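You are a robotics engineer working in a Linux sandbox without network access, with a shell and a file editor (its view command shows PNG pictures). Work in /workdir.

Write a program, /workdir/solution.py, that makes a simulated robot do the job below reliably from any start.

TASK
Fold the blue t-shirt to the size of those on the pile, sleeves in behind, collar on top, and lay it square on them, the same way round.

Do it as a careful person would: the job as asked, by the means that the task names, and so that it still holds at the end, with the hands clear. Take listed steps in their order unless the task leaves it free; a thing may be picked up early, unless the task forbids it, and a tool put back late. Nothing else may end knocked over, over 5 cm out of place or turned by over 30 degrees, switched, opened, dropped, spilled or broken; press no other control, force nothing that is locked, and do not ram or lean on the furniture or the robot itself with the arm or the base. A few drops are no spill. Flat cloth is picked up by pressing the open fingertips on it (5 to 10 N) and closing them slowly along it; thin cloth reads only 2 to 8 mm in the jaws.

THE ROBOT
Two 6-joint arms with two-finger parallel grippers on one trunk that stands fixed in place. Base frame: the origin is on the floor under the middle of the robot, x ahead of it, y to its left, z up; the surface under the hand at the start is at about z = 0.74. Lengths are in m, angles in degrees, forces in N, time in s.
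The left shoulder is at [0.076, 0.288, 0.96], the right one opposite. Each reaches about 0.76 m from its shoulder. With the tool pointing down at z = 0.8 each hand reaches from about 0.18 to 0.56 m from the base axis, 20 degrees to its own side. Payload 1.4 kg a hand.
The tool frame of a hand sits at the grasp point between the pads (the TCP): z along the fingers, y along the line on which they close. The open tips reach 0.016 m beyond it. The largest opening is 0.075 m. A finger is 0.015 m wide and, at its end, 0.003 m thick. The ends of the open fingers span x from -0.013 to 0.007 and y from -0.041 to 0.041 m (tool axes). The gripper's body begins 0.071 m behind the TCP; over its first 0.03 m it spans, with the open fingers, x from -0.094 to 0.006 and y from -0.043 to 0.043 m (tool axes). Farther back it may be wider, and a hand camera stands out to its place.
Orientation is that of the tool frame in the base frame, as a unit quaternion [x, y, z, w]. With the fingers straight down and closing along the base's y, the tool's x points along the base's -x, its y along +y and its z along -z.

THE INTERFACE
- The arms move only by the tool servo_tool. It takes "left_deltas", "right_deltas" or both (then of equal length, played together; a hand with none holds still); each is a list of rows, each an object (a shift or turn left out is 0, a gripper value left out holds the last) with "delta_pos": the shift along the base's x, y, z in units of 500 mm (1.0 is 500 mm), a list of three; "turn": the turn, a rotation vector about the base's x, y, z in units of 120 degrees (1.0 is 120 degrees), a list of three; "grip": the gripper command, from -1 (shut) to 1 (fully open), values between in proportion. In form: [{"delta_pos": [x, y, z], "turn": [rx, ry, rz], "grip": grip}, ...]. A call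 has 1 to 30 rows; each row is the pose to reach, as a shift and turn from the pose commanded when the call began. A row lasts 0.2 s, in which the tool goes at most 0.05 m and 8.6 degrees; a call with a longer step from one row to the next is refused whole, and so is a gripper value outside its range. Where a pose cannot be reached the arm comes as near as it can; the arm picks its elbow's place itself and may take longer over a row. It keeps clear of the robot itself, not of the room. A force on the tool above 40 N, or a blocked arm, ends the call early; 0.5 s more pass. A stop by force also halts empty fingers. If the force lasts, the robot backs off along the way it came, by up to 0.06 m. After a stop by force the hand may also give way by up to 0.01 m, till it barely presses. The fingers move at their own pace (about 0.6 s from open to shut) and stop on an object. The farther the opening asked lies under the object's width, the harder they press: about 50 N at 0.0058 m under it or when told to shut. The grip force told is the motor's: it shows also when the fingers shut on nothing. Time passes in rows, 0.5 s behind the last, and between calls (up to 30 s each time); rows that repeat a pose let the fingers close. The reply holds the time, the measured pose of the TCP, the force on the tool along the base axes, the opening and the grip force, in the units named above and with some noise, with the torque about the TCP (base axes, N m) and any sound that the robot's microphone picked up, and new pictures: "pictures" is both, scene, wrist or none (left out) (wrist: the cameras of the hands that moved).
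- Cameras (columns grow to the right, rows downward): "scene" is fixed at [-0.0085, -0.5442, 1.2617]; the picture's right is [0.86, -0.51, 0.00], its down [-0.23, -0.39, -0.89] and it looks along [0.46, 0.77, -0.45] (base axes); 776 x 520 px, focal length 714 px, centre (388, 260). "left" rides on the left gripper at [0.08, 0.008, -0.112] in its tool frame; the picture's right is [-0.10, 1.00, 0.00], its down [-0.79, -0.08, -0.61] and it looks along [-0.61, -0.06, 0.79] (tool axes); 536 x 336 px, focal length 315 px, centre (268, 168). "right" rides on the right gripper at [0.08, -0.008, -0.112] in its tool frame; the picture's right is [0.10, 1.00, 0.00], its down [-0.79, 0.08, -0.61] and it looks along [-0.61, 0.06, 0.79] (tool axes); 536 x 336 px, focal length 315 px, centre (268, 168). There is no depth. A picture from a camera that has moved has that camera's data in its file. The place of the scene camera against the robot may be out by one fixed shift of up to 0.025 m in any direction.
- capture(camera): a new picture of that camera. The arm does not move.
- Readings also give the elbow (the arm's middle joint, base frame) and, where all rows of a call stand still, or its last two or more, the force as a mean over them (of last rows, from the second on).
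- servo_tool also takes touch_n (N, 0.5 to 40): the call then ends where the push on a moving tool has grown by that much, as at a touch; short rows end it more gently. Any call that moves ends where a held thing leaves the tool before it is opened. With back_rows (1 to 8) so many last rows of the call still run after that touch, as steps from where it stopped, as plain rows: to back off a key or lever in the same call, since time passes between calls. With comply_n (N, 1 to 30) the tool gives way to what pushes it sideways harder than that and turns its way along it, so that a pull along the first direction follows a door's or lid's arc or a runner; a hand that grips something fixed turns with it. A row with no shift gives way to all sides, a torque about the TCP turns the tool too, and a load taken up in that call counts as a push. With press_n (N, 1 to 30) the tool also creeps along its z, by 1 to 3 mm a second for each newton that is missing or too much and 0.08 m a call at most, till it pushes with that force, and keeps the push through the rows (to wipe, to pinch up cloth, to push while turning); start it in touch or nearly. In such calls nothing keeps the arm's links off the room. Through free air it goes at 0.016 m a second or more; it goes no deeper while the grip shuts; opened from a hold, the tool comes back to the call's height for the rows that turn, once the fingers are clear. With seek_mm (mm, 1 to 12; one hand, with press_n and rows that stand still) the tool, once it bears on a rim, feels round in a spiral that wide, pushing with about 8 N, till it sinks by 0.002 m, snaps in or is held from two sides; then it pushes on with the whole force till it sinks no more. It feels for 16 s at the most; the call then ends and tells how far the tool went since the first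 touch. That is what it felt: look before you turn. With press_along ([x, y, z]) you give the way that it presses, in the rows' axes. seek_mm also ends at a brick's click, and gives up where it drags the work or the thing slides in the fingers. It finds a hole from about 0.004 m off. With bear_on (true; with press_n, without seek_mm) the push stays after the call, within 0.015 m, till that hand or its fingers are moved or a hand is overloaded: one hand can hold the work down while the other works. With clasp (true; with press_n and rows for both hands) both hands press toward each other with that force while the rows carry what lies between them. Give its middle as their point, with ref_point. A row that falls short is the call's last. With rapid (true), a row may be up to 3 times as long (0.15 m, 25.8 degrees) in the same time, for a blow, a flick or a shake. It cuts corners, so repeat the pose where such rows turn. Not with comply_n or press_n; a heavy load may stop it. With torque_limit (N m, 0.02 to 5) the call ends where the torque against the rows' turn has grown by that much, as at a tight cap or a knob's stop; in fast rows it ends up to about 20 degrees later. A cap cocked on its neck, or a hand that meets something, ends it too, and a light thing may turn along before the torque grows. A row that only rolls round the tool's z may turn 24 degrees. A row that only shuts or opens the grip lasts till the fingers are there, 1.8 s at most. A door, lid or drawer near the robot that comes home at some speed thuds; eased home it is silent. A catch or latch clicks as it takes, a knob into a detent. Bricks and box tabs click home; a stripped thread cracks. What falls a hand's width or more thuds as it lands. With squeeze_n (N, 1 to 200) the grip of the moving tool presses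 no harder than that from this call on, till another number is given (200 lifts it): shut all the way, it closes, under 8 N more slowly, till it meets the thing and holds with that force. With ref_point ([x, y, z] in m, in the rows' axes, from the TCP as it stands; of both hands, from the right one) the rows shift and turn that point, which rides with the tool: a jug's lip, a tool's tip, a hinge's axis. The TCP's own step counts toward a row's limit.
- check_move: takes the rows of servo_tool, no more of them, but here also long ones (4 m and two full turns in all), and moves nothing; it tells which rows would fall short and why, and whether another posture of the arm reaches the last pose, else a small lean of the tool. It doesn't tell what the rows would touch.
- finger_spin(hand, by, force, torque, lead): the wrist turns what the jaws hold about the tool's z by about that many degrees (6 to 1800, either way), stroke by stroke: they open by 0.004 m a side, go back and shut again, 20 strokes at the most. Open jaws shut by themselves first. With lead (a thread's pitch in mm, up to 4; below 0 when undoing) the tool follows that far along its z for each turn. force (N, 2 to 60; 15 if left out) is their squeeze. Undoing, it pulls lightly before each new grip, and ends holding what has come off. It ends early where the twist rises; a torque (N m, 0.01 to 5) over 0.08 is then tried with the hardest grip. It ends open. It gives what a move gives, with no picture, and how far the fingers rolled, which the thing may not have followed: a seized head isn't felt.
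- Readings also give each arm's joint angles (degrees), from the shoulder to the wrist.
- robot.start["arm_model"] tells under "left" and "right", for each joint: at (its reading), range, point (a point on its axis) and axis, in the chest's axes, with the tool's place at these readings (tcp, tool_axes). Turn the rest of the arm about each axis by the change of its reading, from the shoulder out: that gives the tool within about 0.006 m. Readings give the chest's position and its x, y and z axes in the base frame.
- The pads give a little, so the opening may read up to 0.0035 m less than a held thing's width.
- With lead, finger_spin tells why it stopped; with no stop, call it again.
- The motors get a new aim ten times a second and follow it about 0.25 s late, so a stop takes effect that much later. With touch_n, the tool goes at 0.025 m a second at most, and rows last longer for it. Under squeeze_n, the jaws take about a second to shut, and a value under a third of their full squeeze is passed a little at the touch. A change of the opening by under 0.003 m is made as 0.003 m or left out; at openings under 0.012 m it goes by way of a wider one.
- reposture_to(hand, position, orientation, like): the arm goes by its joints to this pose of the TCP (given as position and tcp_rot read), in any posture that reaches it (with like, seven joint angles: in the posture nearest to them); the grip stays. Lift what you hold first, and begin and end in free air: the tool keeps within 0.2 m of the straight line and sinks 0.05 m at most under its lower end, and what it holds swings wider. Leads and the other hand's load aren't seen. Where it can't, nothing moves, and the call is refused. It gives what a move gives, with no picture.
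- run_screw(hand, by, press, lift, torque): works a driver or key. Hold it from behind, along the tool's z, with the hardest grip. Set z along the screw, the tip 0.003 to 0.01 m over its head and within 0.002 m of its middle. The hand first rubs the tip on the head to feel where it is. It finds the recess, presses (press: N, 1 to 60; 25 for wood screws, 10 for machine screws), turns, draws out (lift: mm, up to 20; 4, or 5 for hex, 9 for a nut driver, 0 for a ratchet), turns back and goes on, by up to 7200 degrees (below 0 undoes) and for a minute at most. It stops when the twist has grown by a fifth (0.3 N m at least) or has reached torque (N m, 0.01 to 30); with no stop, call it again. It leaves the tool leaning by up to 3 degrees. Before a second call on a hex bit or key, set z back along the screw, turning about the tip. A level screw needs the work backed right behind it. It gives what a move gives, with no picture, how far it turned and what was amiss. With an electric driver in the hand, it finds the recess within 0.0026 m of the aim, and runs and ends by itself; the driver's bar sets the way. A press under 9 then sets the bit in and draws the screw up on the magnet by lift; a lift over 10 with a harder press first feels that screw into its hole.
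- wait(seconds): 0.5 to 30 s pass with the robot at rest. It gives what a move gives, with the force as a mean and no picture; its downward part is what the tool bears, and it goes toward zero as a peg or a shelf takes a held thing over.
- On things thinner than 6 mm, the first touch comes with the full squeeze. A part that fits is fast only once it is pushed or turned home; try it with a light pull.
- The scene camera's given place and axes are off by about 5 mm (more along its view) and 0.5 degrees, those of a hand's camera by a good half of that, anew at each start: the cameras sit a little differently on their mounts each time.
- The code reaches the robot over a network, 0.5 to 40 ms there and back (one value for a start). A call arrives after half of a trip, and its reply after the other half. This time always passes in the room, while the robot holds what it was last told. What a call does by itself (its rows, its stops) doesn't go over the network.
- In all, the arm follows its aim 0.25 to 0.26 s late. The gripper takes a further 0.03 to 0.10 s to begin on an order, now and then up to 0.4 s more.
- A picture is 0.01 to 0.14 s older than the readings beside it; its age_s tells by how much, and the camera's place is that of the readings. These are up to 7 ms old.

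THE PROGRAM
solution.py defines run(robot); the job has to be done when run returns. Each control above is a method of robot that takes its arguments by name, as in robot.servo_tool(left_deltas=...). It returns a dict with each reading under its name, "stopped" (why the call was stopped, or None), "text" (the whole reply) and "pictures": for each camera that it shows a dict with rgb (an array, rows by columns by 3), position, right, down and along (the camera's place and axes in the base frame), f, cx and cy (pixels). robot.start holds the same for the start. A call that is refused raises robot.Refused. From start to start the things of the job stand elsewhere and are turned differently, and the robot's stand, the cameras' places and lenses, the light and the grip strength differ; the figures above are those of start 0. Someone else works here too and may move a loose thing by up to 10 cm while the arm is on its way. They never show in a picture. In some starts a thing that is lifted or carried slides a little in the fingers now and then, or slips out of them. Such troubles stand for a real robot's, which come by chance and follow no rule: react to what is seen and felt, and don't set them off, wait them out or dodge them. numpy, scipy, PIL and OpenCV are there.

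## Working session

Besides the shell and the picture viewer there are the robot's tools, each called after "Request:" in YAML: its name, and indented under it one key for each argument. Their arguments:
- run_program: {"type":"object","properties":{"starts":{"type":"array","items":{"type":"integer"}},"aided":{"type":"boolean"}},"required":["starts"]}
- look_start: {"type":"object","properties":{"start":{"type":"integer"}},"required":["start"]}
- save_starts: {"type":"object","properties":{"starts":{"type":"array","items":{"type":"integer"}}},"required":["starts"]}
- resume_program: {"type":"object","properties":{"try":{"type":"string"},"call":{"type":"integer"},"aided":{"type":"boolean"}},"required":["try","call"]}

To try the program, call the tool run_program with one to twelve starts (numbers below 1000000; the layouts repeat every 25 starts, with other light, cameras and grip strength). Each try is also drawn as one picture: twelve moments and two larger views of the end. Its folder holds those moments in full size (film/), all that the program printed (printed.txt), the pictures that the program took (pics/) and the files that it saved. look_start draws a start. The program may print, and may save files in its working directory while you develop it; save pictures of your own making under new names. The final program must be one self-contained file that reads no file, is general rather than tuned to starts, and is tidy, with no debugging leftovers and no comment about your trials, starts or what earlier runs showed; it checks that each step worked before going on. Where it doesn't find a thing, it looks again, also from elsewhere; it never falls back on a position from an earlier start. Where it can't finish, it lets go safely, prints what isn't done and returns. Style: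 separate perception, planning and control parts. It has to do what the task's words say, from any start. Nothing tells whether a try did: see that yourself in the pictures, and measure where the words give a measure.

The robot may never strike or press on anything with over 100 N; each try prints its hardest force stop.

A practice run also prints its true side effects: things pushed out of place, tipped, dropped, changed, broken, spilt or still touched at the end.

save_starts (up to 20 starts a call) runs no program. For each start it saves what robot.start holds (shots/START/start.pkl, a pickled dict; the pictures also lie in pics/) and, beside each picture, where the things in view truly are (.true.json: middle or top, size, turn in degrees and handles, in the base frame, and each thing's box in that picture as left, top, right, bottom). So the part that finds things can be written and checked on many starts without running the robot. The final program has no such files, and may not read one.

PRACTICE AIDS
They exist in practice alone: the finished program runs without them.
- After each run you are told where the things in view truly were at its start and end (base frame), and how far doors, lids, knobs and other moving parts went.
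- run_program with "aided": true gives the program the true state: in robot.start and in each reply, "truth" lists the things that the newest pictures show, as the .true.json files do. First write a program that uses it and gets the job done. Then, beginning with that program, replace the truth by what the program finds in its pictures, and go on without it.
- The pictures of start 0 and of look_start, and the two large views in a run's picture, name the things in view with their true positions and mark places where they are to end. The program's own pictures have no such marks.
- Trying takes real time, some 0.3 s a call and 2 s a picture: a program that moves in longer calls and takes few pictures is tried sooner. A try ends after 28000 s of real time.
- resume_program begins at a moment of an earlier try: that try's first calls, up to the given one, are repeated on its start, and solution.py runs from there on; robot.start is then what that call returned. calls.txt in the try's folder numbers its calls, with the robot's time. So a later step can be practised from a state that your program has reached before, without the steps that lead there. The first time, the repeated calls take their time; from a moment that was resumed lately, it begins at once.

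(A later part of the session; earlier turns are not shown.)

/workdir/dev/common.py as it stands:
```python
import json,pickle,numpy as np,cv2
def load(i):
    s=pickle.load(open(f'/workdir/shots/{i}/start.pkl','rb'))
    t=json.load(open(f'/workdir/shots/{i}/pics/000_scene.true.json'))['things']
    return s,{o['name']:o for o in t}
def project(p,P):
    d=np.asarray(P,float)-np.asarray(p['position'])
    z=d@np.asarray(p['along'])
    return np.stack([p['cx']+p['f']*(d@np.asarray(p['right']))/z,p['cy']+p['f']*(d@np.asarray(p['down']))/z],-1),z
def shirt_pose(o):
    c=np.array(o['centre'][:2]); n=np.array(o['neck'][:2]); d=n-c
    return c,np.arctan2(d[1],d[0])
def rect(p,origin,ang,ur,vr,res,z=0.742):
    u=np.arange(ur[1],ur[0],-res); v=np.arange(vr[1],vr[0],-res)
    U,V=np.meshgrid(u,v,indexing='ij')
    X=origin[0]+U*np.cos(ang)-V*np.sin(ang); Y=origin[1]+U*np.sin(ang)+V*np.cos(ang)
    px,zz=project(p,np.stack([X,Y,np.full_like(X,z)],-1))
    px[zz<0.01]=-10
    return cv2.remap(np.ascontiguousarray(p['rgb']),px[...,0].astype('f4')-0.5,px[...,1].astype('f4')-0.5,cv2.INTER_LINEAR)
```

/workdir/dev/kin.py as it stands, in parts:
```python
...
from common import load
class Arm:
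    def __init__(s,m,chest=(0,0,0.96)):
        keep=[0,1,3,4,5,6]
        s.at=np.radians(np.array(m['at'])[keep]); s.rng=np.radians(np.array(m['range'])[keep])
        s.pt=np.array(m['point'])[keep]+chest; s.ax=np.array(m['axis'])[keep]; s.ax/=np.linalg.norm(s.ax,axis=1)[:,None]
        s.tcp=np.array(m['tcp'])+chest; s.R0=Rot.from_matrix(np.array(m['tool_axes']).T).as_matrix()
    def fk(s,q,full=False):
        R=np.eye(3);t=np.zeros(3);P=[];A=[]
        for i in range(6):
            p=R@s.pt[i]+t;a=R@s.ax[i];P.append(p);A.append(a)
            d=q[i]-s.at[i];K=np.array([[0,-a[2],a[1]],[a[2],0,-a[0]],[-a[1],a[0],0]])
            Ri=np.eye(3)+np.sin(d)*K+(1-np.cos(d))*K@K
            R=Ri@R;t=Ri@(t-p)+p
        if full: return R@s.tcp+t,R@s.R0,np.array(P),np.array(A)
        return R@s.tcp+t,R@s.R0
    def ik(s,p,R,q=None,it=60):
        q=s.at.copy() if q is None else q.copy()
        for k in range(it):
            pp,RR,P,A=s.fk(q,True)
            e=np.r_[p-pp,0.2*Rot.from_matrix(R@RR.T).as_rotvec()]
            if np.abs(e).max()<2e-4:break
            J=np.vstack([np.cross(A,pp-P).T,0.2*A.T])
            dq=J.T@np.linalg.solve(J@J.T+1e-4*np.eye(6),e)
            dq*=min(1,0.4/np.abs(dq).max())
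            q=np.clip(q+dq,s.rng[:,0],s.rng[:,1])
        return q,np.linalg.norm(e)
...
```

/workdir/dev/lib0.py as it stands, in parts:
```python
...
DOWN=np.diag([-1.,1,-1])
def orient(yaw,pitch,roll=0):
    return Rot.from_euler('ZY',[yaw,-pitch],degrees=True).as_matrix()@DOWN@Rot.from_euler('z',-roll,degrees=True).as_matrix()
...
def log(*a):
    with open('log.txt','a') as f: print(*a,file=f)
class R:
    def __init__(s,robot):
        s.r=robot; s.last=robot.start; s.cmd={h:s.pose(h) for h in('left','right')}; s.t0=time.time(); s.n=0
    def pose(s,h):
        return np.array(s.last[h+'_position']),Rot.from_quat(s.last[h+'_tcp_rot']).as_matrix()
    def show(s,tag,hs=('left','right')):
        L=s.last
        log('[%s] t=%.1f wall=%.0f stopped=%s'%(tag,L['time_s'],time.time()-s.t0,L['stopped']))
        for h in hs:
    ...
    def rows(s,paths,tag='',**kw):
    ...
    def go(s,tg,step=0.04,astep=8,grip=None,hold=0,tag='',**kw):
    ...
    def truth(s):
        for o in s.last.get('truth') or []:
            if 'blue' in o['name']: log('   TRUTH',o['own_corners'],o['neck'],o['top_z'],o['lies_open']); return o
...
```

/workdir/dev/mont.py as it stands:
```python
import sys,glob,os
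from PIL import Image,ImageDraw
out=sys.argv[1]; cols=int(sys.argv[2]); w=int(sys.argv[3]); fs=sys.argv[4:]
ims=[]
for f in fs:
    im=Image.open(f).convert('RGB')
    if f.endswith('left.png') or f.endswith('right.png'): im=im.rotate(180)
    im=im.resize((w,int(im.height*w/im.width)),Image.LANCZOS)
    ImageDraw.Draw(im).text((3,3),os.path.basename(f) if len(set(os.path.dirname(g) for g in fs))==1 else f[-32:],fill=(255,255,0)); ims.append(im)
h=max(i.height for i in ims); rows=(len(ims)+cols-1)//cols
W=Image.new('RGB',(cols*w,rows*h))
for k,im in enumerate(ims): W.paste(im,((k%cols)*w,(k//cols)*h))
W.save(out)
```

Request:
run_program:
  starts: [3,28,53]
  aided: true

```text
start 3: the program ran to its end; ended at 25 s after 13 calls; force stops 0; side effects: none; picture: runs/007_start3/film.png
truly, at the start (base frame, m): blue t-shirt middle [0.513, 0.104, 0.742], its own corners (two of the hem, then the upper outer ends) [[0.233, 0.159, 0.742], [0.371, -0.144, 0.742], [0.722, -0.078, 0.743], [0.512, 0.381, 0.743]], the middle of its top edge [0.697, 0.188, 0.742], 100% lying open; folded pink t-shirt middle [0.377, -0.335, 0.771], turned -89.0 degrees; folded cream t-shirt middle [0.387, -0.331, 0.75], turned -91.0 degrees
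truly, at the end (base frame, m): blue t-shirt middle [0.426, 0.031, 0.748], its own corners (two of the hem, then the upper outer ends) [[0.255, -0.106, 0.743], [0.29, -0.049, 0.742], [0.669, -0.067, 0.742], [0.297, 0.215, 0.742]], the middle of its top edge [0.56, 0.176, 0.742], 66% lying open; folded pink t-shirt middle [0.377, -0.335, 0.771], turned -89.0 degrees; folded cream t-shirt middle [0.387, -0.331, 0.75], turned -91.0 degrees; press lid middle [0.502, 0.52, 0.758], turned -90.0 degrees

start 28: the program ran to its end; ended at 29 s after 13 calls; force stops 0; side effects: none; picture: runs/007_start28/film.png
truly, at the start (base frame, m): blue t-shirt middle [0.513, 0.104, 0.742], its own corners (two of the hem, then the upper outer ends) [[0.233, 0.159, 0.742], [0.371, -0.144, 0.742], [0.722, -0.078, 0.743], [0.512, 0.381, 0.743]], the middle of its top edge [0.697, 0.188, 0.742], 100% lying open; yellow beech leaf middle [0.417, 0.52, 0.753], turned -90.0 degrees; leaf rest middle [0.374, 0.52, 0.746], turned -90.0 degrees; press lid middle [0.502, 0.52, 0.758], turned -90.0 degrees; folded pink t-shirt middle [0.377, -0.335, 0.771], turned -89.0 degrees; folded cream t-shirt middle [0.387, -0.33, 0.75], turned -91.0 degrees
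truly, at the end (base frame, m): blue t-shirt middle [0.426, 0.033, 0.748], its own corners (two of the hem, then the upper outer ends) [[0.249, -0.105, 0.742], [0.292, -0.064, 0.742], [0.671, -0.068, 0.743], [0.301, 0.219, 0.742]], the middle of its top edge [0.558, 0.174, 0.742], 66% lying open; folded pink t-shirt middle [0.377, -0.335, 0.771], turned -89.0 degrees; folded cream t-shirt middle [0.387, -0.33, 0.75], turned -91.0 degrees; yellow beech leaf middle [0.417, 0.52, 0.753], turned -90.0 degrees; leaf rest middle [0.374, 0.52, 0.746], turned -90.0 degrees; press lid middle [0.502, 0.52, 0.758], turned -90.0 degrees

start 53: the program ran to its end; ended at 34 s after 13 calls; force stops 0; side effects: none; picture: runs/007_start53/film.png
truly, at the start (base frame, m): blue t-shirt middle [0.513, 0.104, 0.742], its own corners (two of the hem, then the upper outer ends) [[0.233, 0.159, 0.742], [0.371, -0.144, 0.742], [0.722, -0.078, 0.743], [0.512, 0.381, 0.743]], the middle of its top edge [0.697, 0.188, 0.742], 100% lying open; folded pink t-shirt middle [0.377, -0.335, 0.771], turned -89.0 degrees; folded cream t-shirt middle [0.387, -0.331, 0.75], turned -91.0 degrees; red oak leaf middle [0.332, 0.52, 0.753], turned -90.0 degrees; leaf rest middle [0.375, 0.52, 0.746], turned -90.0 degrees; green salal leaf middle [0.247, 0.52, 0.753], turned -90.0 degrees; yellow beech leaf middle [0.417, 0.52, 0.753], turned -90.0 degrees; press lid middle [0.502, 0.52, 0.758], turned -90.0 degrees
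truly, at the end (base frame, m): blue t-shirt middle [0.437, 0.086, 0.751], its own corners (two of the hem, then the upper outer ends) [[0.3, -0.08, 0.742], [0.295, -0.046, 0.742], [0.639, 0.055, 0.742], [0.478, 0.211, 0.741]], the middle of its top edge [0.583, 0.207, 0.757], 47% lying open; folded pink t-shirt middle [0.377, -0.335, 0.771], turned -89.0 degrees; folded cream t-shirt middle [0.387, -0.331, 0.75], turned -91.0 degrees; red oak leaf middle [0.332, 0.52, 0.753], turned -90.0 degrees; leaf rest middle [0.375, 0.52, 0.746], turned -90.0 degrees; green salal leaf middle [0.247, 0.52, 0.753], turned -90.0 degrees; press lid middle [0.502, 0.52, 0.758], turned -90.0 degrees
```

```bash
cd /workdir; cut -c1-400 runs/007_start3/log.txt; grep -A2 -e close -e press runs/007_start{28,53}/log.txt | cut -c1-200;  ls runs/007_start3/pics | grep png | tr '\n' ' '
```

```text
   TRUTH [[0.233, 0.159, 0.742], [0.371, -0.144, 0.742], [0.722, -0.078, 0.743], [0.512, 0.381, 0.743]] [0.697, 0.188, 0.742] 0.748 1.0
[above] t=2.4 wall=2 stopped=None
     l [0.614 0.246 0.909] err [-2. -2.  6.] [ 0.1  0.  -0.4] F [-9.1, 0.6, -1.2] gap 0.045 0.0
[above] t=4.5 wall=3 stopped=None
     l [0.616 0.247 0.787] err [-0. -1.  4.] [-0.  -0.1 -0.2] F [0.9, -0.1, 1.7] gap 0.045 0.0
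     r [0.298 0.101 0.785] err [ 2. -1. -1.] [ 0.3 -0.1 -0.3] F [-0.9, -3.9, -0.2] gap 0.045 0.0
[press] t=6.2 wall=10 stopped=None
     l [0.619 0.247 0.748] err [ 3. -1.  9.] [ 0.1 -0.7 -0.1] F [-1.7, 0.0, 2.21] gap 0.045 0.1
     r [0.299 0.103 0.76 ] err [ 3.  1. 18.] [ 0.7 -0.2 -0. ] F [-0.22, -1.88, 6.8] gap 0.045 0.1
[close] t=12.4 wall=60 stopped=None
     l [0.618 0.247 0.747] err [ 2. -1.  8.] [-0.1 -0.8 -0.2] F [-0.32, -0.31, 1.42] gap 0.0 37.8
     r [0.299 0.105 0.76 ] err [ 3.  4. 18.] [ 1.3 -0.1  0. ] F [-1.44, -2.6, 6.16] gap 0.0039 13.5
[lift] t=13.7 wall=68 stopped=None
     l [0.615 0.248 0.808] err [-1. -0. -5.] [ 0.2  0.5 -0.1] F [-4.0, 0.0, -2.3] gap 0.0 38.4
     r [0.296 0.1   0.81 ] err [ 1. -1. -6.] [-0.   0.5  0.1] F [-0.8, -2.2, -1.4] gap 0.0039 13.3
CHECK left hand would fall short: row 1, 2 (row 1: the arm can't take that pose from this posture; short by 0.015 m and 2.0 degrees; no clear posture reaches the last pose from here; it does with the tool turned by [-8.0, -9.0, -9.0] degrees about the base axes)
[hang] t=15.5 wall=80 stopped=None
     l [0.586 0.236 0.934] err [  76.   -0. -189.] [ -6.3   7.7 -11.4] F [3.2, 0.1, -0.4] gap 0.0 38.5
     r [0.311 0.002 0.952] err [  37.   46. -171.] [-14.4  13.9 -10.3] F [3.0, 3.2, 0.5] gap 0.0039 13.1
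     >> left hand out of reach, approached as far as the arm can: row 6 (row 6: the arm can't take that pose from this posture; short by 0.014 m and 2.0 degrees)
   TRUTH [[0.276, -0.04, 0.881], [0.289, -0.05, 0.742], [0.669, -0.067, 0.743], [0.303, 0.23, 0.742]] [0.563, 0.177, 0.742] 0.949 0.64
[flap] t=16.4 wall=86 stopped=None
     l [0.58  0.235 0.918] err [-48.  98. -25.] [ -6.1  10.3 -10.9] F [2.7, -0.7, -1.3] gap 0.0 38.4
     r [ 0.322 -0.019  0.952] err [-74. 121.   7.] [-3.4  3.2 -8.6] F [1.2, 2.0, -1.1] gap 0.0039 12.6
     >> left hand out of reach, approached as far as the arm can: row 1 (row 1: the arm can't take that pose from this posture; short by 0.013 m and 2.0 degrees)
   TRUTH [[0.284, -0.058, 0.879], [0.289, -0.051, 0.742], [0.669, -0.067, 0.742], [0.297, 0.214, 0.742]] [0.56, 0.176, 0.742] 0.949 0.62
[back] t=17.9 wall=95 stopped=None
     l [0.576 0.189 0.886] err [12. -4. 32.] [-0.4 -5.7 -0.4] F [-0.5, 0.1, 0.2] gap 0.0 39.0
     r [ 0.334 -0.083  0.862] err [2. 0. 6.] [ 0.6 -0.5 -0.1] F [-0.4, 0.9, 1.7] gap 0.0039 13.2
   TRUTH [[0.285, -0.114, 0.787], [0.29, -0.05, 0.743], [0.669, -0.067, 0.743], [0.297, 0.214, 0.742]] [0.56, 0.176, 0.742] 0.863 0.64
[down] t=19.7 wall=107 stopped=None
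     l [0.497 0.249 0.791] err [ 2. -2. 22.] [ 0.5 -3.9 -0.1] F [-6.4, 1.8, -1.1] gap 0.0 38.7
     r [ 0.263 -0.025  0.776] err [-1. -0.  5.] [ 0.9 -0.  -0.1] F [-0.6, -0.4, 0.6] gap 0.0039 13.2
   TRUTH [[0.253, -0.104, 0.742], [0.289, -0.048, 0.741], [0.669, -0.067, 0.742], [0.297, 0.215, 0.742]] [0.56, 0.176, 0.742] 0.793 0.66
[open] t=20.7 wall=112 stopped=None
     l [0.504 0.247 0.795] err [ 9. -4. 26.] [ 0.2 -4.6 -0.2] F [-2.26, 0.74, -0.22] gap 0.02 0.0
     r [ 0.262 -0.025  0.774] err [-2. -1.  3.] [ 0.6 -0.1 -0.1] F [-0.64, -1.79, 1.06] gap 0.0199 0.1
[away] t=22.2 wall=118 stopped=None
     l [0.491 0.256 0.923] err [ 8. -4. 19.] [ 0.4 -3.8 -0.1] F [-1.9, 0.6, -2.6] gap 0.02 0.1
     r [ 0.252 -0.018  0.902] err [-0. -3. -3.] [0.1 0.2 0. ] F [-0.8, -1.7, -2.4] gap 0.0199 0.1
[] t=24.9 wall=122 stopped=None
     l [0.368 0.198 1.021] err [ 9. -2. 21.] [-3.3 -1.6  1.2] F [-0.4, 1.0, -0.4] gap 0.075 0.0
     r [ 0.299 -0.199  1.   ] err [-1.  1. -0.] [-0.1  0.1  0.2] F [0.4, 2.0, -0.4] gap 0.0746 0.1
   TRUTH [[0.255, -0.106, 0.743], [0.29, -0.049, 0.742], [0.669, -0.067, 0.742], [0.297, 0.215, 0.742]] [0.56, 0.176, 0.742] 0.792 0.66
runs/007_start28/log.txt:[press] t=5.6 wall=10 stopped=None
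runs/007_start28/log.txt-     l [0.621 0.247 0.747] err [ 4. -1.  8.] [-0.1 -1.  -0.2] F [-1.53, 0.47, 2.61] gap 0.0304 0.2
runs/007_start28/log.txt-     r [0.297 0.103 0.76 ] err [ 1.  1. 18.] [ 0.6 -0.  -0.3] F [-1.48, -2.27, 6.46] gap 0.0301 0.1
runs/007_start28/log.txt:[close] t=16.1 wall=70 stopped=None
runs/007_start28/log.txt-     l [0.621 0.248 0.746] err [ 4. -0.  7.] [-0.  -1.   0.1] F [-1.8, 0.37, 1.8] gap 0.0004 0.2
runs/007_start28/log.txt-     r [0.298 0.104 0.76 ] err [ 2.  3. 18.] [ 1.  -0.2 -0.2] F [0.15, -0.33, 6.05] gap 0.0056 5.0
--
runs/007_start53/log.txt:[press] t=6.1 wall=10 stopped=None
runs/007_start53/log.txt-     l [0.62  0.247 0.749] err [ 3. -1. 10.] [ 0.  -1.  -0.2] F [-2.45, 0.64, 2.58] gap 0.06 0.1
runs/007_start53/log.txt-     r [0.297 0.103 0.76 ] err [ 1.  2. 18.] [ 0.5  0.2 -0.2] F [-0.69, -2.15, 6.41] gap 0.0598 0.1
runs/007_start53/log.txt:[close] t=16.6 wall=68 stopped=None
runs/007_start53/log.txt-     l [0.62  0.248 0.746] err [ 3. -0.  7.] [-0.1 -1.  -0.1] F [-1.82, 0.1, 2.0] gap 0.0025 49.7
runs/007_start53/log.txt-     r [0.298 0.107 0.76 ] err [ 2.  5. 18.] [ 1.1 -0.3 -0. ] F [-0.9, -1.81, 6.22] gap 0.0046 16.5
000_left.png 000_right.png 000_scene.png 003_left.png 003_right.png 005_left.png 005_right.png 007_left.png 007_right.png 009_left.png 009_right.png 009_scene.png 010_left.png 010_right.png 010_scene.png 011_left.png 011_right.png 011_scene.png 012_left.png 012_right.png 012_scene.png 015_left.png 015_right.png 015_scene.png 
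```

```bash
cd /workdir; grep -A2 -e lift runs/007_start{28,53}/log.txt | cut -c1-200; P=runs/007_start3/pics; Q=runs/007_start53/pics; python3 dev/mont.py v/a.png 4 400 $P/003_left.png $P/003_right.png $P/005_left.png $P/005_right.png $Q/005_left.png $Q/005_right.png $Q/007_left.png $Q/007_right.png $Q/009_scene.png $Q/009_left.png $Q/009_right.png $Q/015_scene.png runs/007_start53/film/0[5689]*.png
```

```text
runs/007_start28/log.txt:[lift] t=17.4 wall=79 stopped=None
runs/007_start28/log.txt-     l [0.616 0.247 0.808] err [-1. -1. -5.] [ 0.3  0.4 -0.1] F [7.4, -0.4, -1.9] gap 0.0002 0.2
runs/007_start28/log.txt-     r [0.296 0.1   0.812] err [ 0. -1. -4.] [-0.   0.1 -0. ] F [-1.9, -4.3, -1.0] gap 0.0031 50.1
--
runs/007_start53/log.txt:[lift] t=18.0 wall=77 stopped=None
runs/007_start53/log.txt-     l [0.614 0.248 0.807] err [-3. -0. -6.] [ 0.1  0.9 -0.2] F [5.0, -1.1, -2.2] gap 0.0025 50.4
runs/007_start53/log.txt-     r [0.296 0.101 0.812] err [-0. -1. -3.] [-0.1  0.2  0.1] F [1.5, -0.6, -2.9] gap 0.0045 15.4Traceback (most recent call last):
  File "/workdir/dev/mont.py", line 6, in <module>
    im=Image.open(f).convert('RGB')
       ~~~~~~~~~~^^^
    fp = builtins.open(filename, "rb")
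FileNotFoundError: [Errno 2] No such file or directory: 'runs/007_start53/pics/015_scene.png'
```

View /workdir/v/a.png

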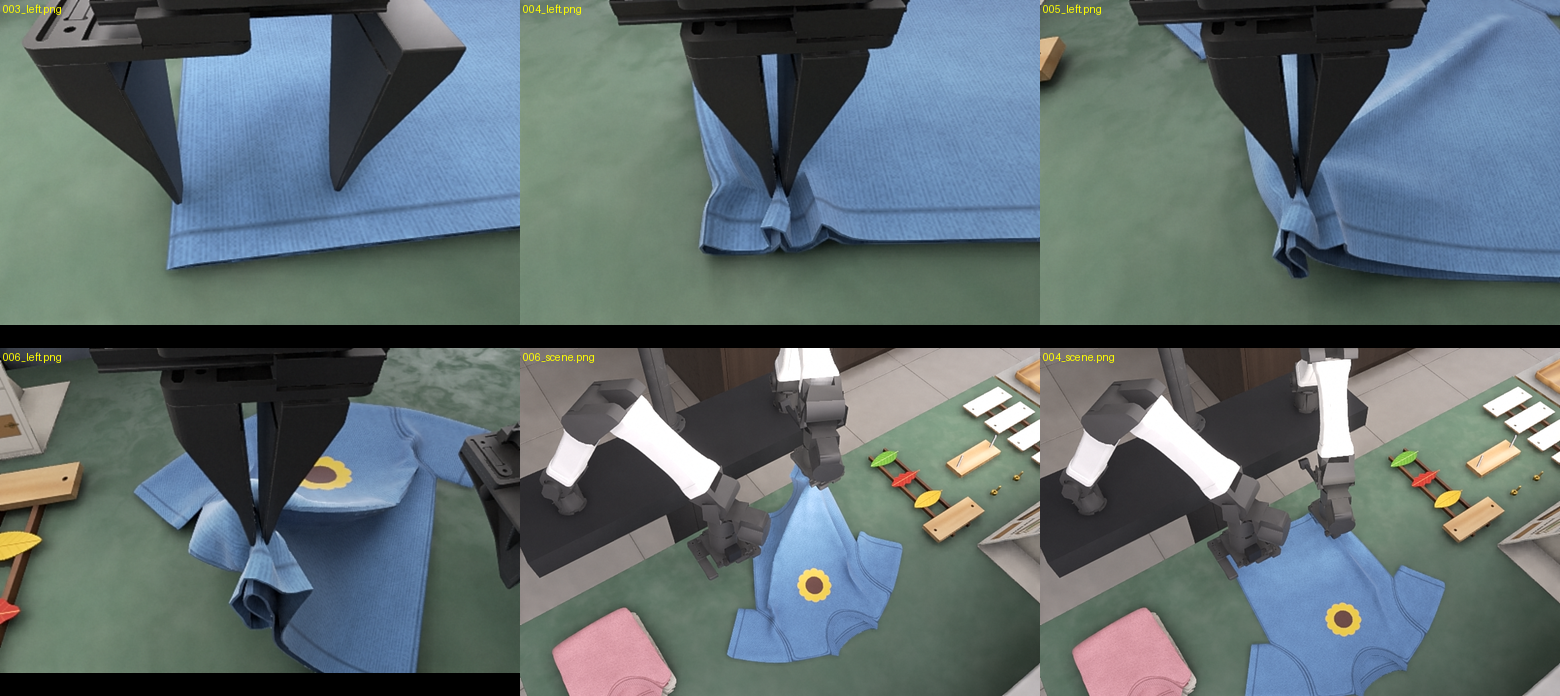

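```bash
cd /workdir; sed -i 's/^for f in fs:/fs=[f for f in fs if os.path.exists(f) or print("missing",f)]\nfor f in fs:/' dev/mont.py; rm v/a.png; ls runs/007_start53/pics | grep png | tr '\n' ' '; P=runs/007_start3/pics; Q=runs/007_start53/pics; python3 dev/mont.py v/a.png 4 400 $P/003_left.png $P/003_right.png $P/005_left.png $P/005_right.png $Q/005_left.png $Q/005_right.png $Q/007_left.png $Q/007_right.png $Q/009_scene.png $Q/009_left.png $Q/009_right.png $Q/01[2-9]_scene.png runs/007_start53/film/0[5689]*.png
```

```text
000_left.png 000_right.png 000_scene.png 003_left.png 003_right.png 005_left.png 005_right.png 007_left.png 007_right.png 009_left.png 009_right.png 009_scene.png 010_left.png 010_right.png 010_scene.png 011_left.png 011_right.png 011_scene.png 012_left.png 012_right.png 012_scene.png 016_left.png 016_right.png 016_scene.png 
```

View /workdir/v/a.png

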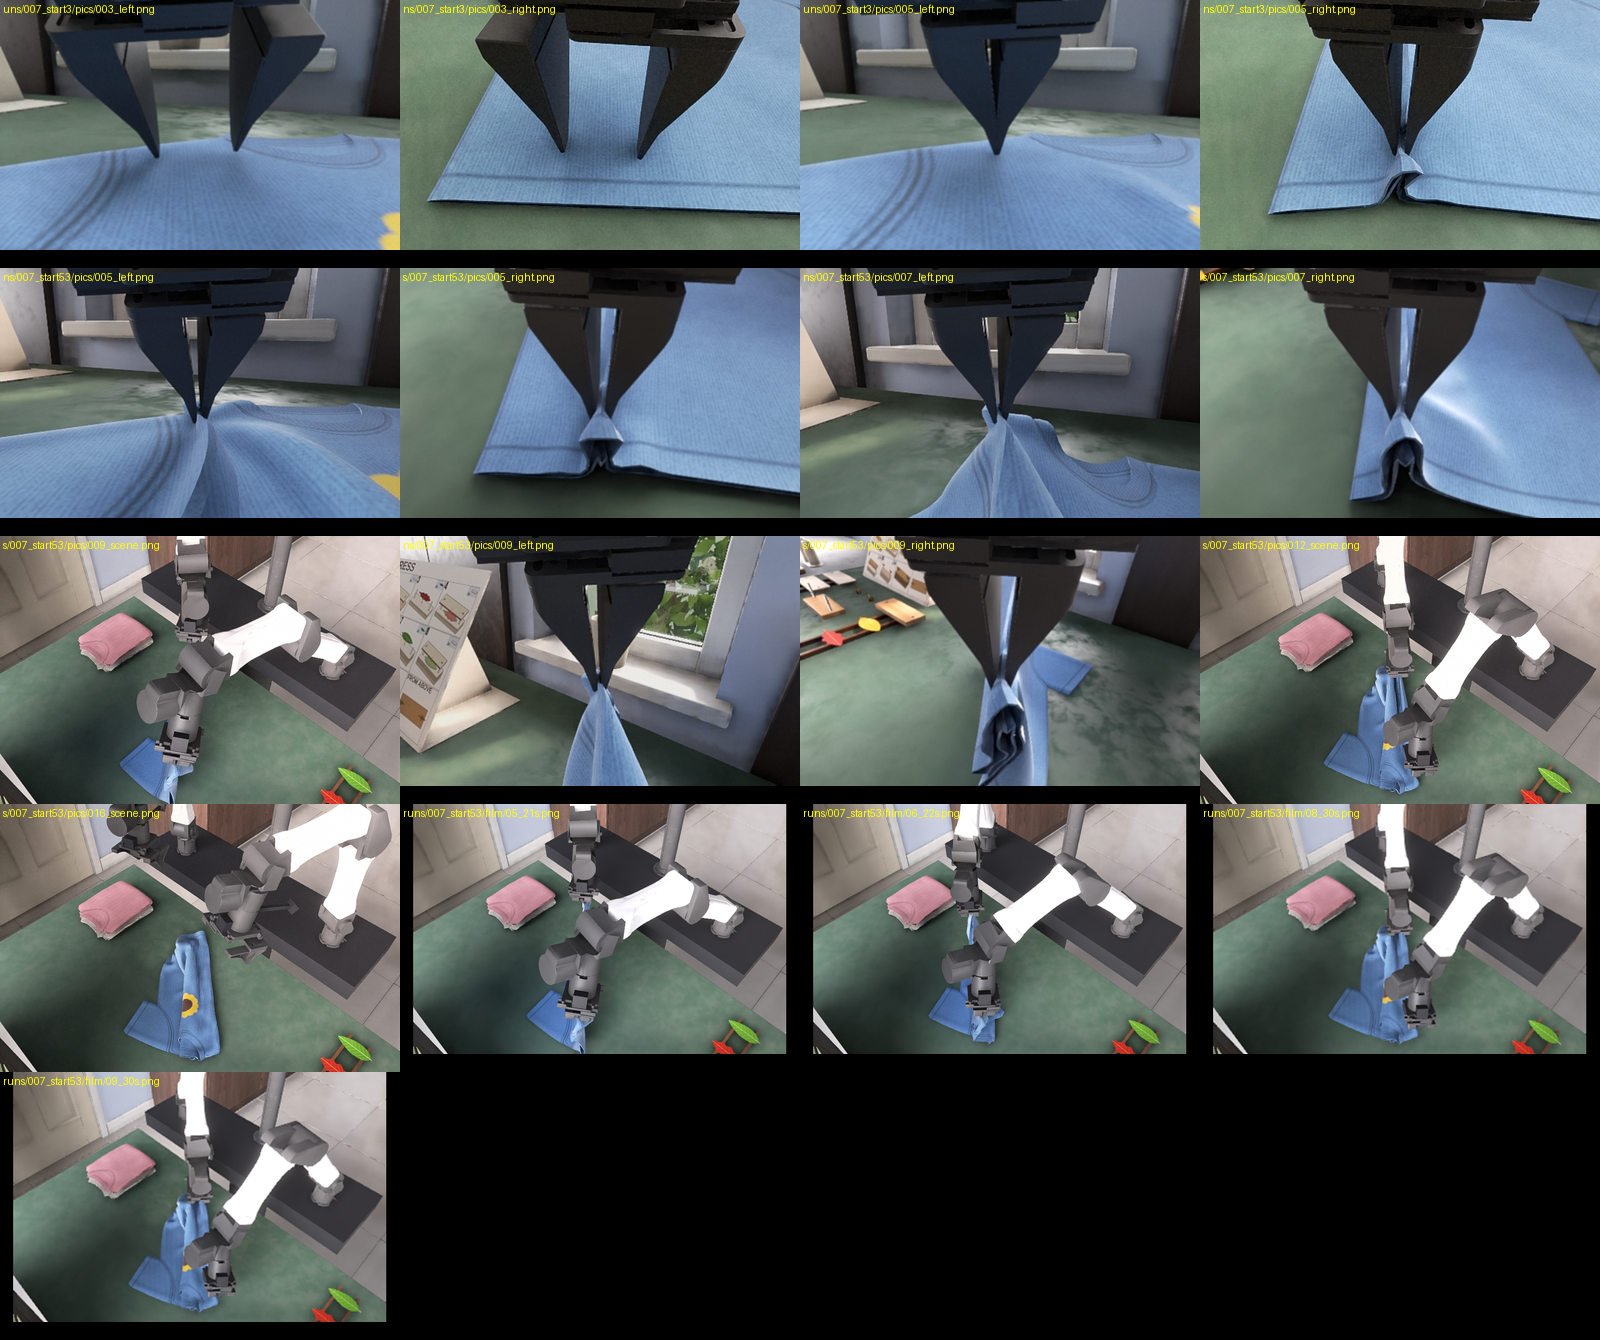

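```bash
cd /workdir; python3 - <<'EOF'
k=open('dev/kin.py').read()
arm=k[k.index('class Arm:'):k.index('DOWN=')]
s=open('dev/lib0.py').read()
s=s.replace('class R:',arm+'''up=np.array([0,0,1.]); HS=('left','right')
def G(w): return 2*w/0.075-1
def uv(a):
    a=np.radians(a); return np.array([np.cos(a),np.sin(a),0]),np.array([-np.sin(a),np.cos(a),0])
def tcp(p,Rm): return (np.array(p)-0.016*Rm[:,2],Rm)
def ori(yaw,pitch=0,lean=0):
    # lean>0: fingertips point toward -v
    return Rot.from_euler('ZXY',[yaw,-lean,-pitch],degrees=True).as_matrix()@DOWN
def dense(f,keys,step=0.03,astep=7):
    # f(params)-> {hand:(p,R)}; keys: list of parameter vectors
    out={h:[] for h in f(keys[0])}
    for a,b in zip(keys[:-1],keys[1:]):
        a=np.array(a,float);b=np.array(b,float); A=f(a);B=f(b)
        n=max(1,*[int(np.ceil(max(np.linalg.norm(A[h][0]-B[h][0])/step,np.degrees(Rot.from_matrix(A[h][1]@B[h][1].T).magnitude())/astep))) for h in A])
        for i in range(1,n+1):
            for h,x in f(a+(b-a)*i/n).items(): out[h].append((x[0],x[1],None))
    return out
def ikcheck(arms,paths,tag=''):
    for h,path in paths.items():
        q=None; E=[];M=[]
        for p,Rm,g in path:
            q,e=arms[h].ik(p,Rm,q); E.append(e); M.append(np.degrees(min((q-arms[h].rng[:,0]).min(),(arms[h].rng[:,1]-q).min())))
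        print(tag,h,'n',len(E),'maxerr %.4f @%d'%(max(E),np.argmax(E)),'margin %.0f @%d'%(min(M),np.argmin(M)),'q',np.degrees(q).round(0))
class R:''')
s+='''    def play(s,paths,tag='',hold=0,**kw):
        paths={h:p+[p[-1]]*hold for h,p in paths.items()}
        N=len(next(iter(paths.values())))
        for i in range(0,N,30):
            k2=dict(kw)
            if i+30<N: k2.pop('pictures',None)
            s.rows({h:paths[h][i:i+30] for h in paths},tag,**k2)
            if s.last['stopped'] or s.short: return False
        return True
    def press(s,hands,force,tries=3):
        for k in range(tries):
            F={h:s.last.get(h+'_mean force',s.last[h+'_wrist_force'])[2] for h in hands}
            if all(F[h]>force-1 for h in hands): break
            tg={}
            for h in hands:
                p,Rm=s.cmd[h]; gap=s.pose(h)[0][2]-p[2]
                kk=np.clip(F[h]/max(gap,0.004),200,700)
                tg[h]=(p-up*np.clip((force-F[h])/kk,0,0.018),Rm)
            s.go(tg,step=0.01,hold=3,tag='press+')
'''
open('dev/lib0.py','w').write(s)
EOF
cat > dev/e2.py <<'EOF'
def ridge(k):
    x,y,yaw,h,pl,pr,lean,half=k
    u,v=uv(yaw); C=np.array([x,y,0.74+h])
    return {'left':tcp(C+half*u,ori(yaw,pl,lean)),'right':tcp(C-half*u,ori(yaw,pr,lean))}
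def plan(C,yaw,pl,pr,hf):
    x,y=C[:2]; X=0.30; Y=0.08
    k0=[x,y,yaw,0.06,pl,pr,0,0.18]
    k1=[0.40,0.12,60,0.2,pl,15,15,hf]
    k2=[X+0.02,Y,90,0.385,15,15,45,hf]
    k2b=[X+0.02,Y,90,0.345,15,15,40,hf]
    k3=[X+0.175,Y,90,0.19,15,10,20,hf]
    k4=[X+0.085,Y,90,0.1,pl*0.7,pr,20,hf]
    k5=[X-0.005,Y,90,0.018,pl*0.7,pr,25,hf]
    return k0,k1,k2,k2b,k3,k4,k5
VAR={3:(0.045,7,35,1,0.183),28:(0.06,7,35,1,0.183),53:(0.075,7,35,1,0.183),78:(0.045,10,35,1,0.183),103:(0.06,10,35,8,0.186),128:(0.045,7,35,8,0.18),
     153:(0.06,7,45,1,0.183),178:(0.06,10,45,8,0.186)}
def run(robot):
    st=int(os.getcwd().split('start')[-1].split('_')[0])
    opening,force,pl,nclose,hf=VAR[st]; log('VAR',VAR[st])
    r=R(robot)
    o=r.truth()
    c=np.array(o['own_corners'])
    mid=(c[0]+c[1])/2; u=np.array(o['neck'])-mid; mid[2]=0.74
    yaw=np.degrees(np.arctan2(u[1],u[0])); u,v=uv(yaw)
    w=0.088; pr=5
    C=mid+0.215*u+w*v
    at=lambda h:ridge([C[0],C[1],yaw,h,pl,pr,0,0.18])
    r.go({'left':at(0.15)['left']},grip=G(opening),tag='above')
    r.go(at(0.03),grip=G(opening),hold=1,tag='above')
    r.go(at(-0.012),step=0.015,hold=3,tag='press')
    r.press(HS,force)
    r.rows({h:[(r.cmd[h][0]+up*0.0003*(i%2)*(nclose>1),r.cmd[h][1],G(opening*(1-(i+1)/nclose))) for i in range(nclose)] for h in HS},'close',pictures='wrist')
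    r.go(at(0.06),step=0.02,grip=-1,tag='lift',pictures='wrist')
    k0,k1,k2,k2b,k3,k4,k5=plan(C,yaw,pl,pr,hf)
    if not r.play(dense(ridge,[k0,k1,k2]),hold=4,tag='hang',pictures='both'): return
    r.truth()
    if not r.play(dense(ridge,[k2,k2b,k3],0.025),hold=1,tag='flap',pictures='both'): return
    r.truth()
    if not r.play(dense(ridge,[k3,k4,k5],0.025),hold=1,tag='down',pictures='both'): return
    r.truth()
    r.rows({h:[(*r.cmd[h],G(0.02))] for h in HS},'open')
    k6=list(k5); k6[0]-=0.025;k6[3]+=0.05; k7=list(k6); k7[3]+=0.1
    r.play(dense(ridge,[k5,k6,k7]),tag='away')
    r.go({'left':((0.25,0.22,1.0),orient(-20,10)),'right':((0.25,-0.12,1.0),orient(20,10))},grip=1,hold=1,pictures='both'); r.truth()
if __name__=='__main__':
    s0=pickle.load(open('/workdir/shots/3/start.pkl','rb')); arms={h:Arm(s0['arm_model'][h]) for h in HS}
    u,v=uv(24.6); C=np.array([0.302,0.008,0])+0.215*u+0.088*v
    for pl in (35,45):
        k=plan(C,24.6,pl,5,0.183)
        ikcheck(arms,dense(ridge,k[:3])); ikcheck(arms,dense(ridge,k[2:]))
EOF
cat dev/lib0.py dev/e2.py > solution.py; python3 solution.py
```

```text
 left n 16 maxerr 0.0000 @15 margin 14 @15 q [ 18. -34. 105.  69. 117. 104.]
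 right n 16 maxerr 0.0000 @0 margin 28 @12 q [ 56. -15.  96.  58. 115. -49.]
 left n 20 maxerr 0.0000 @0 margin 1 @19 q [ 25.   5. 162.   1. 123. 117.]
 right n 20 maxerr 0.0000 @0 margin 31 @0 q [ 55.  20. 140.   0. 107. -39.]
 left n 16 maxerr 0.0000 @15 margin 14 @15 q [ 18. -34. 105.  69. 117. 104.]
 right n 16 maxerr 0.0000 @0 margin 28 @12 q [ 56. -15.  96.  58. 115. -49.]
 left n 20 maxerr 0.0303 @19 margin 0 @17 q [ 31.  11. 157.   9. 129. 118.]
 right n 20 maxerr 0.0000 @0 margin 31 @0 q [ 55.  20. 140.   0. 107. -39.]
```

```bash
cd /workdir; python3 - <<'EOF'
s=open('dev/e2.py').read()
a=s.index("def plan"); b=s.index("VAR=")
s=s[:a]+'''def plan(C,yaw,pl,pr,hf):
    x,y=C[:2]; A=72; u,v=uv(A); F=np.array([0.325,0.09,0])
    K=lambda d,*rest:[*(F-d*v)[:2],A,*rest,hf]
    k0=[x,y,yaw,0.06,pl,pr,0,0.18]
    k1=[0.40,0.12,55,0.2,pl,15,15,hf]
    k2=K(0.02,0.385,15,15,42)
    k2b=K(0.02,0.345,15,15,38)
    k3=K(0.175,0.19,15,10,20)
    k4=K(0.085,0.1,pl*0.7,pr,20)
    k5=K(-0.005,0.018,pl*0.7,pr,22)
    return k0,k1,k2,k2b,k3,k4,k5
'''+s[b:]
open('dev/e2.py','w').write(s)
EOF
cat dev/lib0.py dev/e2.py > solution.py; python3 solution.py
```

```text
 left n 15 maxerr 0.0000 @6 margin 31 @14 q [  2. -18.  97.  57.  94.  78.]
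 right n 15 maxerr 0.0000 @0 margin 10 @14 q [ 66.  -3.  81.  78. 128. -20.]
 left n 20 maxerr 0.0000 @9 margin 26 @19 q [ 11.  15. 149.  -9. 112.  83.]
 right n 20 maxerr 0.0000 @9 margin 14 @0 q [ 61.  25. 130.  16. 110. -14.]
 left n 15 maxerr 0.0000 @6 margin 31 @14 q [  2. -18.  97.  57.  94.  78.]
 right n 15 maxerr 0.0000 @0 margin 10 @14 q [ 66.  -3.  81.  78. 128. -20.]
 left n 20 maxerr 0.0000 @9 margin 26 @19 q [ 16.  17. 149.  -8. 121.  88.]
 right n 20 maxerr 0.0000 @9 margin 14 @0 q [ 61.  25. 130.  16. 110. -14.]
```

Request:
run_program:
  starts: [3,28,53,78,103,128,153,178]
  aided: true

```text
start 3: the program ran to its end; ended at 33 s after 13 calls; force stops 0; side effects: none; picture: runs/008_start3/film.png
truly, at the start (base frame, m): blue t-shirt middle [0.513, 0.104, 0.742], its own corners (two of the hem, then the upper outer ends) [[0.233, 0.159, 0.742], [0.371, -0.144, 0.742], [0.722, -0.078, 0.743], [0.512, 0.381, 0.743]], the middle of its top edge [0.697, 0.188, 0.742], 100% lying open; folded pink t-shirt middle [0.377, -0.335, 0.771], turned -89.0 degrees; folded cream t-shirt middle [0.387, -0.331, 0.75], turned -91.0 degrees
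truly, at the end (base frame, m): blue t-shirt middle [0.401, 0.068, 0.747], its own corners (two of the hem, then the upper outer ends) [[0.299, -0.134, 0.742], [0.383, -0.168, 0.742], [0.397, 0.178, 0.741], [0.459, 0.176, 0.745]], the middle of its top edge [0.464, 0.254, 0.742], 56% lying open; folded pink t-shirt middle [0.377, -0.335, 0.771], turned -89.0 degrees; folded cream t-shirt middle [0.387, -0.331, 0.75], turned -91.0 degrees; leaf rest middle [0.375, 0.52, 0.746], turned -90.0 degrees

start 28: the program ran to its end; ended at 27 s after 12 calls; force stops 0; side effects: none; picture: runs/008_start28/film.png
truly, at the start (base frame, m): blue t-shirt middle [0.513, 0.104, 0.742], its own corners (two of the hem, then the upper outer ends) [[0.233, 0.159, 0.742], [0.371, -0.144, 0.742], [0.722, -0.078, 0.743], [0.512, 0.381, 0.743]], the middle of its top edge [0.697, 0.188, 0.742], 100% lying open; yellow beech leaf middle [0.417, 0.52, 0.753], turned -90.0 degrees; leaf rest middle [0.374, 0.52, 0.746], turned -90.0 degrees; press lid middle [0.502, 0.52, 0.758], turned -90.0 degrees; folded pink t-shirt middle [0.377, -0.335, 0.771], turned -89.0 degrees; folded cream t-shirt middle [0.387, -0.33, 0.75], turned -91.0 degrees
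truly, at the end (base frame, m): blue t-shirt middle [0.398, 0.068, 0.748], its own corners (two of the hem, then the upper outer ends) [[0.296, -0.127, 0.742], [0.419, -0.18, 0.742], [0.402, 0.168, 0.741], [0.467, 0.184, 0.748]], the middle of its top edge [0.47, 0.249, 0.742], 58% lying open; folded pink t-shirt middle [0.377, -0.335, 0.771], turned -89.0 degrees; folded cream t-shirt middle [0.387, -0.33, 0.75], turned -91.0 degrees; leaf rest middle [0.374, 0.52, 0.746], turned -90.0 degrees

start 53: the program ran to its end; ended at 36 s after 12 calls; force stops 0; side effects: none; picture: runs/008_start53/film.png
truly, at the start (base frame, m): blue t-shirt middle [0.513, 0.104, 0.742], its own corners (two of the hem, then the upper outer ends) [[0.233, 0.159, 0.742], [0.371, -0.144, 0.742], [0.722, -0.078, 0.743], [0.512, 0.381, 0.743]], the middle of its top edge [0.697, 0.188, 0.742], 100% lying open; folded pink t-shirt middle [0.377, -0.335, 0.771], turned -89.0 degrees; folded cream t-shirt middle [0.387, -0.331, 0.75], turned -91.0 degrees; red oak leaf middle [0.332, 0.52, 0.753], turned -90.0 degrees; leaf rest middle [0.375, 0.52, 0.746], turned -90.0 degrees; green salal leaf middle [0.247, 0.52, 0.753], turned -90.0 degrees; yellow beech leaf middle [0.417, 0.52, 0.753], turned -90.0 degrees; press lid middle [0.502, 0.52, 0.758], turned -90.0 degrees
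truly, at the end (base frame, m): blue t-shirt middle [0.395, 0.068, 0.748], its own corners (two of the hem, then the upper outer ends) [[0.279, -0.127, 0.742], [0.408, -0.16, 0.742], [0.412, 0.144, 0.741], [0.466, 0.183, 0.751]], the middle of its top edge [0.473, 0.245, 0.742], 56% lying open; folded pink t-shirt middle [0.377, -0.335, 0.771], turned -89.0 degrees; folded cream t-shirt middle [0.387, -0.331, 0.75], turned -91.0 degrees; green salal leaf middle [0.247, 0.52, 0.753], turned -90.0 degrees; red oak leaf middle [0.332, 0.52, 0.753], turned -90.0 degrees; leaf rest middle [0.375, 0.52, 0.746], turned -90.0 degrees

start 78: the program ran to its end; ended at 34 s after 14 calls; force stops 0; side effects: none; picture: runs/008_start78/film.png
truly, at the start (base frame, m): blue t-shirt middle [0.513, 0.104, 0.742], its own corners (two of the hem, then the upper outer ends) [[0.233, 0.159, 0.742], [0.371, -0.144, 0.742], [0.722, -0.078, 0.743], [0.512, 0.381, 0.743]], the middle of its top edge [0.697, 0.188, 0.742], 100% lying open; folded pink t-shirt middle [0.377, -0.335, 0.771], turned -89.0 degrees; folded cream t-shirt middle [0.387, -0.33, 0.75], turned -91.0 degrees; green salal leaf middle [0.247, 0.52, 0.753], turned -90.0 degrees; leaf rest middle [0.374, 0.52, 0.746], turned -90.0 degrees; yellow beech leaf middle [0.417, 0.52, 0.753], turned -90.0 degrees; press lid middle [0.502, 0.52, 0.758], turned -90.0 degrees
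truly, at the end (base frame, m): blue t-shirt middle [0.4, 0.07, 0.748], its own corners (two of the hem, then the upper outer ends) [[0.3, -0.131, 0.742], [0.382, -0.167, 0.742], [0.392, 0.173, 0.741], [0.464, 0.175, 0.746]], the middle of its top edge [0.466, 0.254, 0.742], 54% lying open; folded pink t-shirt middle [0.377, -0.335, 0.771], turned -89.0 degrees; folded cream t-shirt middle [0.387, -0.33, 0.75], turned -91.0 degrees; green salal leaf middle [0.247, 0.52, 0.753], turned -90.0 degrees; leaf rest middle [0.374, 0.52, 0.746], turned -90.0 degrees

start 103: the program ran to its end; ended at 35 s after 13 calls; force stops 0; side effects: none; picture: runs/008_start103/film.png
truly, at the start (base frame, m): blue t-shirt middle [0.513, 0.104, 0.742], its own corners (two of the hem, then the upper outer ends) [[0.233, 0.159, 0.742], [0.371, -0.144, 0.742], [0.722, -0.078, 0.743], [0.512, 0.381, 0.743]], the middle of its top edge [0.697, 0.188, 0.742], 100% lying open; folded pink t-shirt middle [0.377, -0.335, 0.771], turned -89.0 degrees; folded cream t-shirt middle [0.387, -0.33, 0.75], turned -91.0 degrees; leaf rest middle [0.374, 0.52, 0.746], turned -90.0 degrees
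truly, at the end (base frame, m): blue t-shirt middle [0.398, 0.067, 0.747], its own corners (two of the hem, then the upper outer ends) [[0.294, -0.124, 0.742], [0.411, -0.18, 0.742], [0.387, 0.16, 0.741], [0.466, 0.174, 0.745]], the middle of its top edge [0.476, 0.247, 0.742], 58% lying open; folded pink t-shirt middle [0.377, -0.335, 0.771], turned -89.0 degrees; folded cream t-shirt middle [0.387, -0.33, 0.75], turned -91.0 degrees; leaf rest middle [0.374, 0.52, 0.746], turned -90.0 degrees

start 128: the program ran to its end; ended at 31 s after 13 calls; force stops 0; side effects: none; picture: runs/008_start128/film.png
truly, at the start (base frame, m): blue t-shirt middle [0.513, 0.104, 0.742], its own corners (two of the hem, then the upper outer ends) [[0.233, 0.159, 0.742], [0.371, -0.144, 0.742], [0.722, -0.078, 0.743], [0.512, 0.381, 0.743]], the middle of its top edge [0.697, 0.188, 0.742], 100% lying open; folded pink t-shirt middle [0.377, -0.335, 0.771], turned -89.0 degrees; folded cream t-shirt middle [0.387, -0.331, 0.75], turned -91.0 degrees; red oak leaf middle [0.332, 0.52, 0.753], turned -90.0 degrees; green salal leaf middle [0.247, 0.52, 0.753], turned -90.0 degrees; leaf rest middle [0.375, 0.52, 0.746], turned -90.0 degrees; yellow beech leaf middle [0.417, 0.52, 0.753], turned -90.0 degrees; press lid middle [0.502, 0.52, 0.758], turned -90.0 degrees
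truly, at the end (base frame, m): blue t-shirt middle [0.402, 0.069, 0.747], its own corners (two of the hem, then the upper outer ends) [[0.309, -0.136, 0.742], [0.385, -0.165, 0.742], [0.393, 0.181, 0.741], [0.465, 0.179, 0.745]], the middle of its top edge [0.463, 0.256, 0.742], 55% lying open; folded pink t-shirt middle [0.377, -0.335, 0.771], turned -89.0 degrees; folded cream t-shirt middle [0.387, -0.331, 0.75], turned -91.0 degrees; green salal leaf middle [0.247, 0.52, 0.753], turned -90.0 degrees; red oak leaf middle [0.332, 0.52, 0.753], turned -90.0 degrees; leaf rest middle [0.375, 0.52, 0.746], turned -90.0 degrees

start 153: the program ran to its end; ended at 32 s after 13 calls; force stops 0; side effects: none; picture: runs/008_start153/film.png
truly, at the start (base frame, m): blue t-shirt middle [0.513, 0.104, 0.742], its own corners (two of the hem, then the upper outer ends) [[0.233, 0.159, 0.742], [0.371, -0.144, 0.742], [0.722, -0.078, 0.743], [0.512, 0.381, 0.743]], the middle of its top edge [0.697, 0.188, 0.742], 100% lying open; folded pink t-shirt middle [0.377, -0.335, 0.771], turned -89.0 degrees; folded cream t-shirt middle [0.387, -0.331, 0.75], turned -91.0 degrees; red oak leaf middle [0.332, 0.52, 0.753], turned -90.0 degrees; leaf rest middle [0.375, 0.52, 0.746], turned -90.0 degrees; green salal leaf middle [0.247, 0.52, 0.753], turned -90.0 degrees; press lid middle [0.502, 0.52, 0.758], turned -90.0 degrees
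truly, at the end (base frame, m): blue t-shirt middle [0.398, 0.069, 0.748], its own corners (two of the hem, then the upper outer ends) [[0.311, -0.129, 0.741], [0.402, -0.179, 0.742], [0.417, 0.138, 0.741], [0.453, 0.187, 0.745]], the middle of its top edge [0.476, 0.246, 0.742], 56% lying open; folded pink t-shirt middle [0.377, -0.335, 0.771], turned -89.0 degrees; folded cream t-shirt middle [0.387, -0.331, 0.75], turned -91.0 degrees; green salal leaf middle [0.247, 0.52, 0.753], turned -90.0 degrees; red oak leaf middle [0.332, 0.52, 0.753], turned -90.0 degrees; leaf rest middle [0.375, 0.52, 0.746], turned -90.0 degrees

start 178: the program ran to its end; ended at 41 s after 14 calls; force stops 0; side effects: none; picture: runs/008_start178/film.png
truly, at the start (base frame, m): blue t-shirt middle [0.513, 0.104, 0.742], its own corners (two of the hem, then the upper outer ends) [[0.233, 0.159, 0.742], [0.371, -0.144, 0.742], [0.722, -0.078, 0.743], [0.512, 0.381, 0.743]], the middle of its top edge [0.697, 0.188, 0.742], 100% lying open; folded pink t-shirt middle [0.377, -0.335, 0.771], turned -89.0 degrees; folded cream t-shirt middle [0.387, -0.33, 0.75], turned -91.0 degrees; red oak leaf middle [0.332, 0.52, 0.753], turned -90.0 degrees; leaf rest middle [0.374, 0.52, 0.746], turned -90.0 degrees; yellow beech leaf middle [0.417, 0.52, 0.753], turned -90.0 degrees; green salal leaf middle [0.247, 0.52, 0.753], turned -90.0 degrees; press lid middle [0.502, 0.52, 0.758], turned -90.0 degrees
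truly, at the end (base frame, m): blue t-shirt middle [0.396, 0.066, 0.747], its own corners (two of the hem, then the upper outer ends) [[0.312, -0.133, 0.742], [0.382, -0.176, 0.742], [0.4, 0.169, 0.741], [0.465, 0.182, 0.745]], the middle of its top edge [0.459, 0.248, 0.742], 56% lying open; folded pink t-shirt middle [0.377, -0.335, 0.771], turned -89.0 degrees; folded cream t-shirt middle [0.387, -0.33, 0.75], turned -91.0 degrees; green salal leaf middle [0.247, 0.52, 0.753], turned -90.0 degrees; red oak leaf middle [0.332, 0.52, 0.753], turned -90.0 degrees; leaf rest middle [0.374, 0.52, 0.746], turned -90.0 degrees; yellow beech leaf middle [0.417, 0.52, 0.753], turned -90.0 degrees
```

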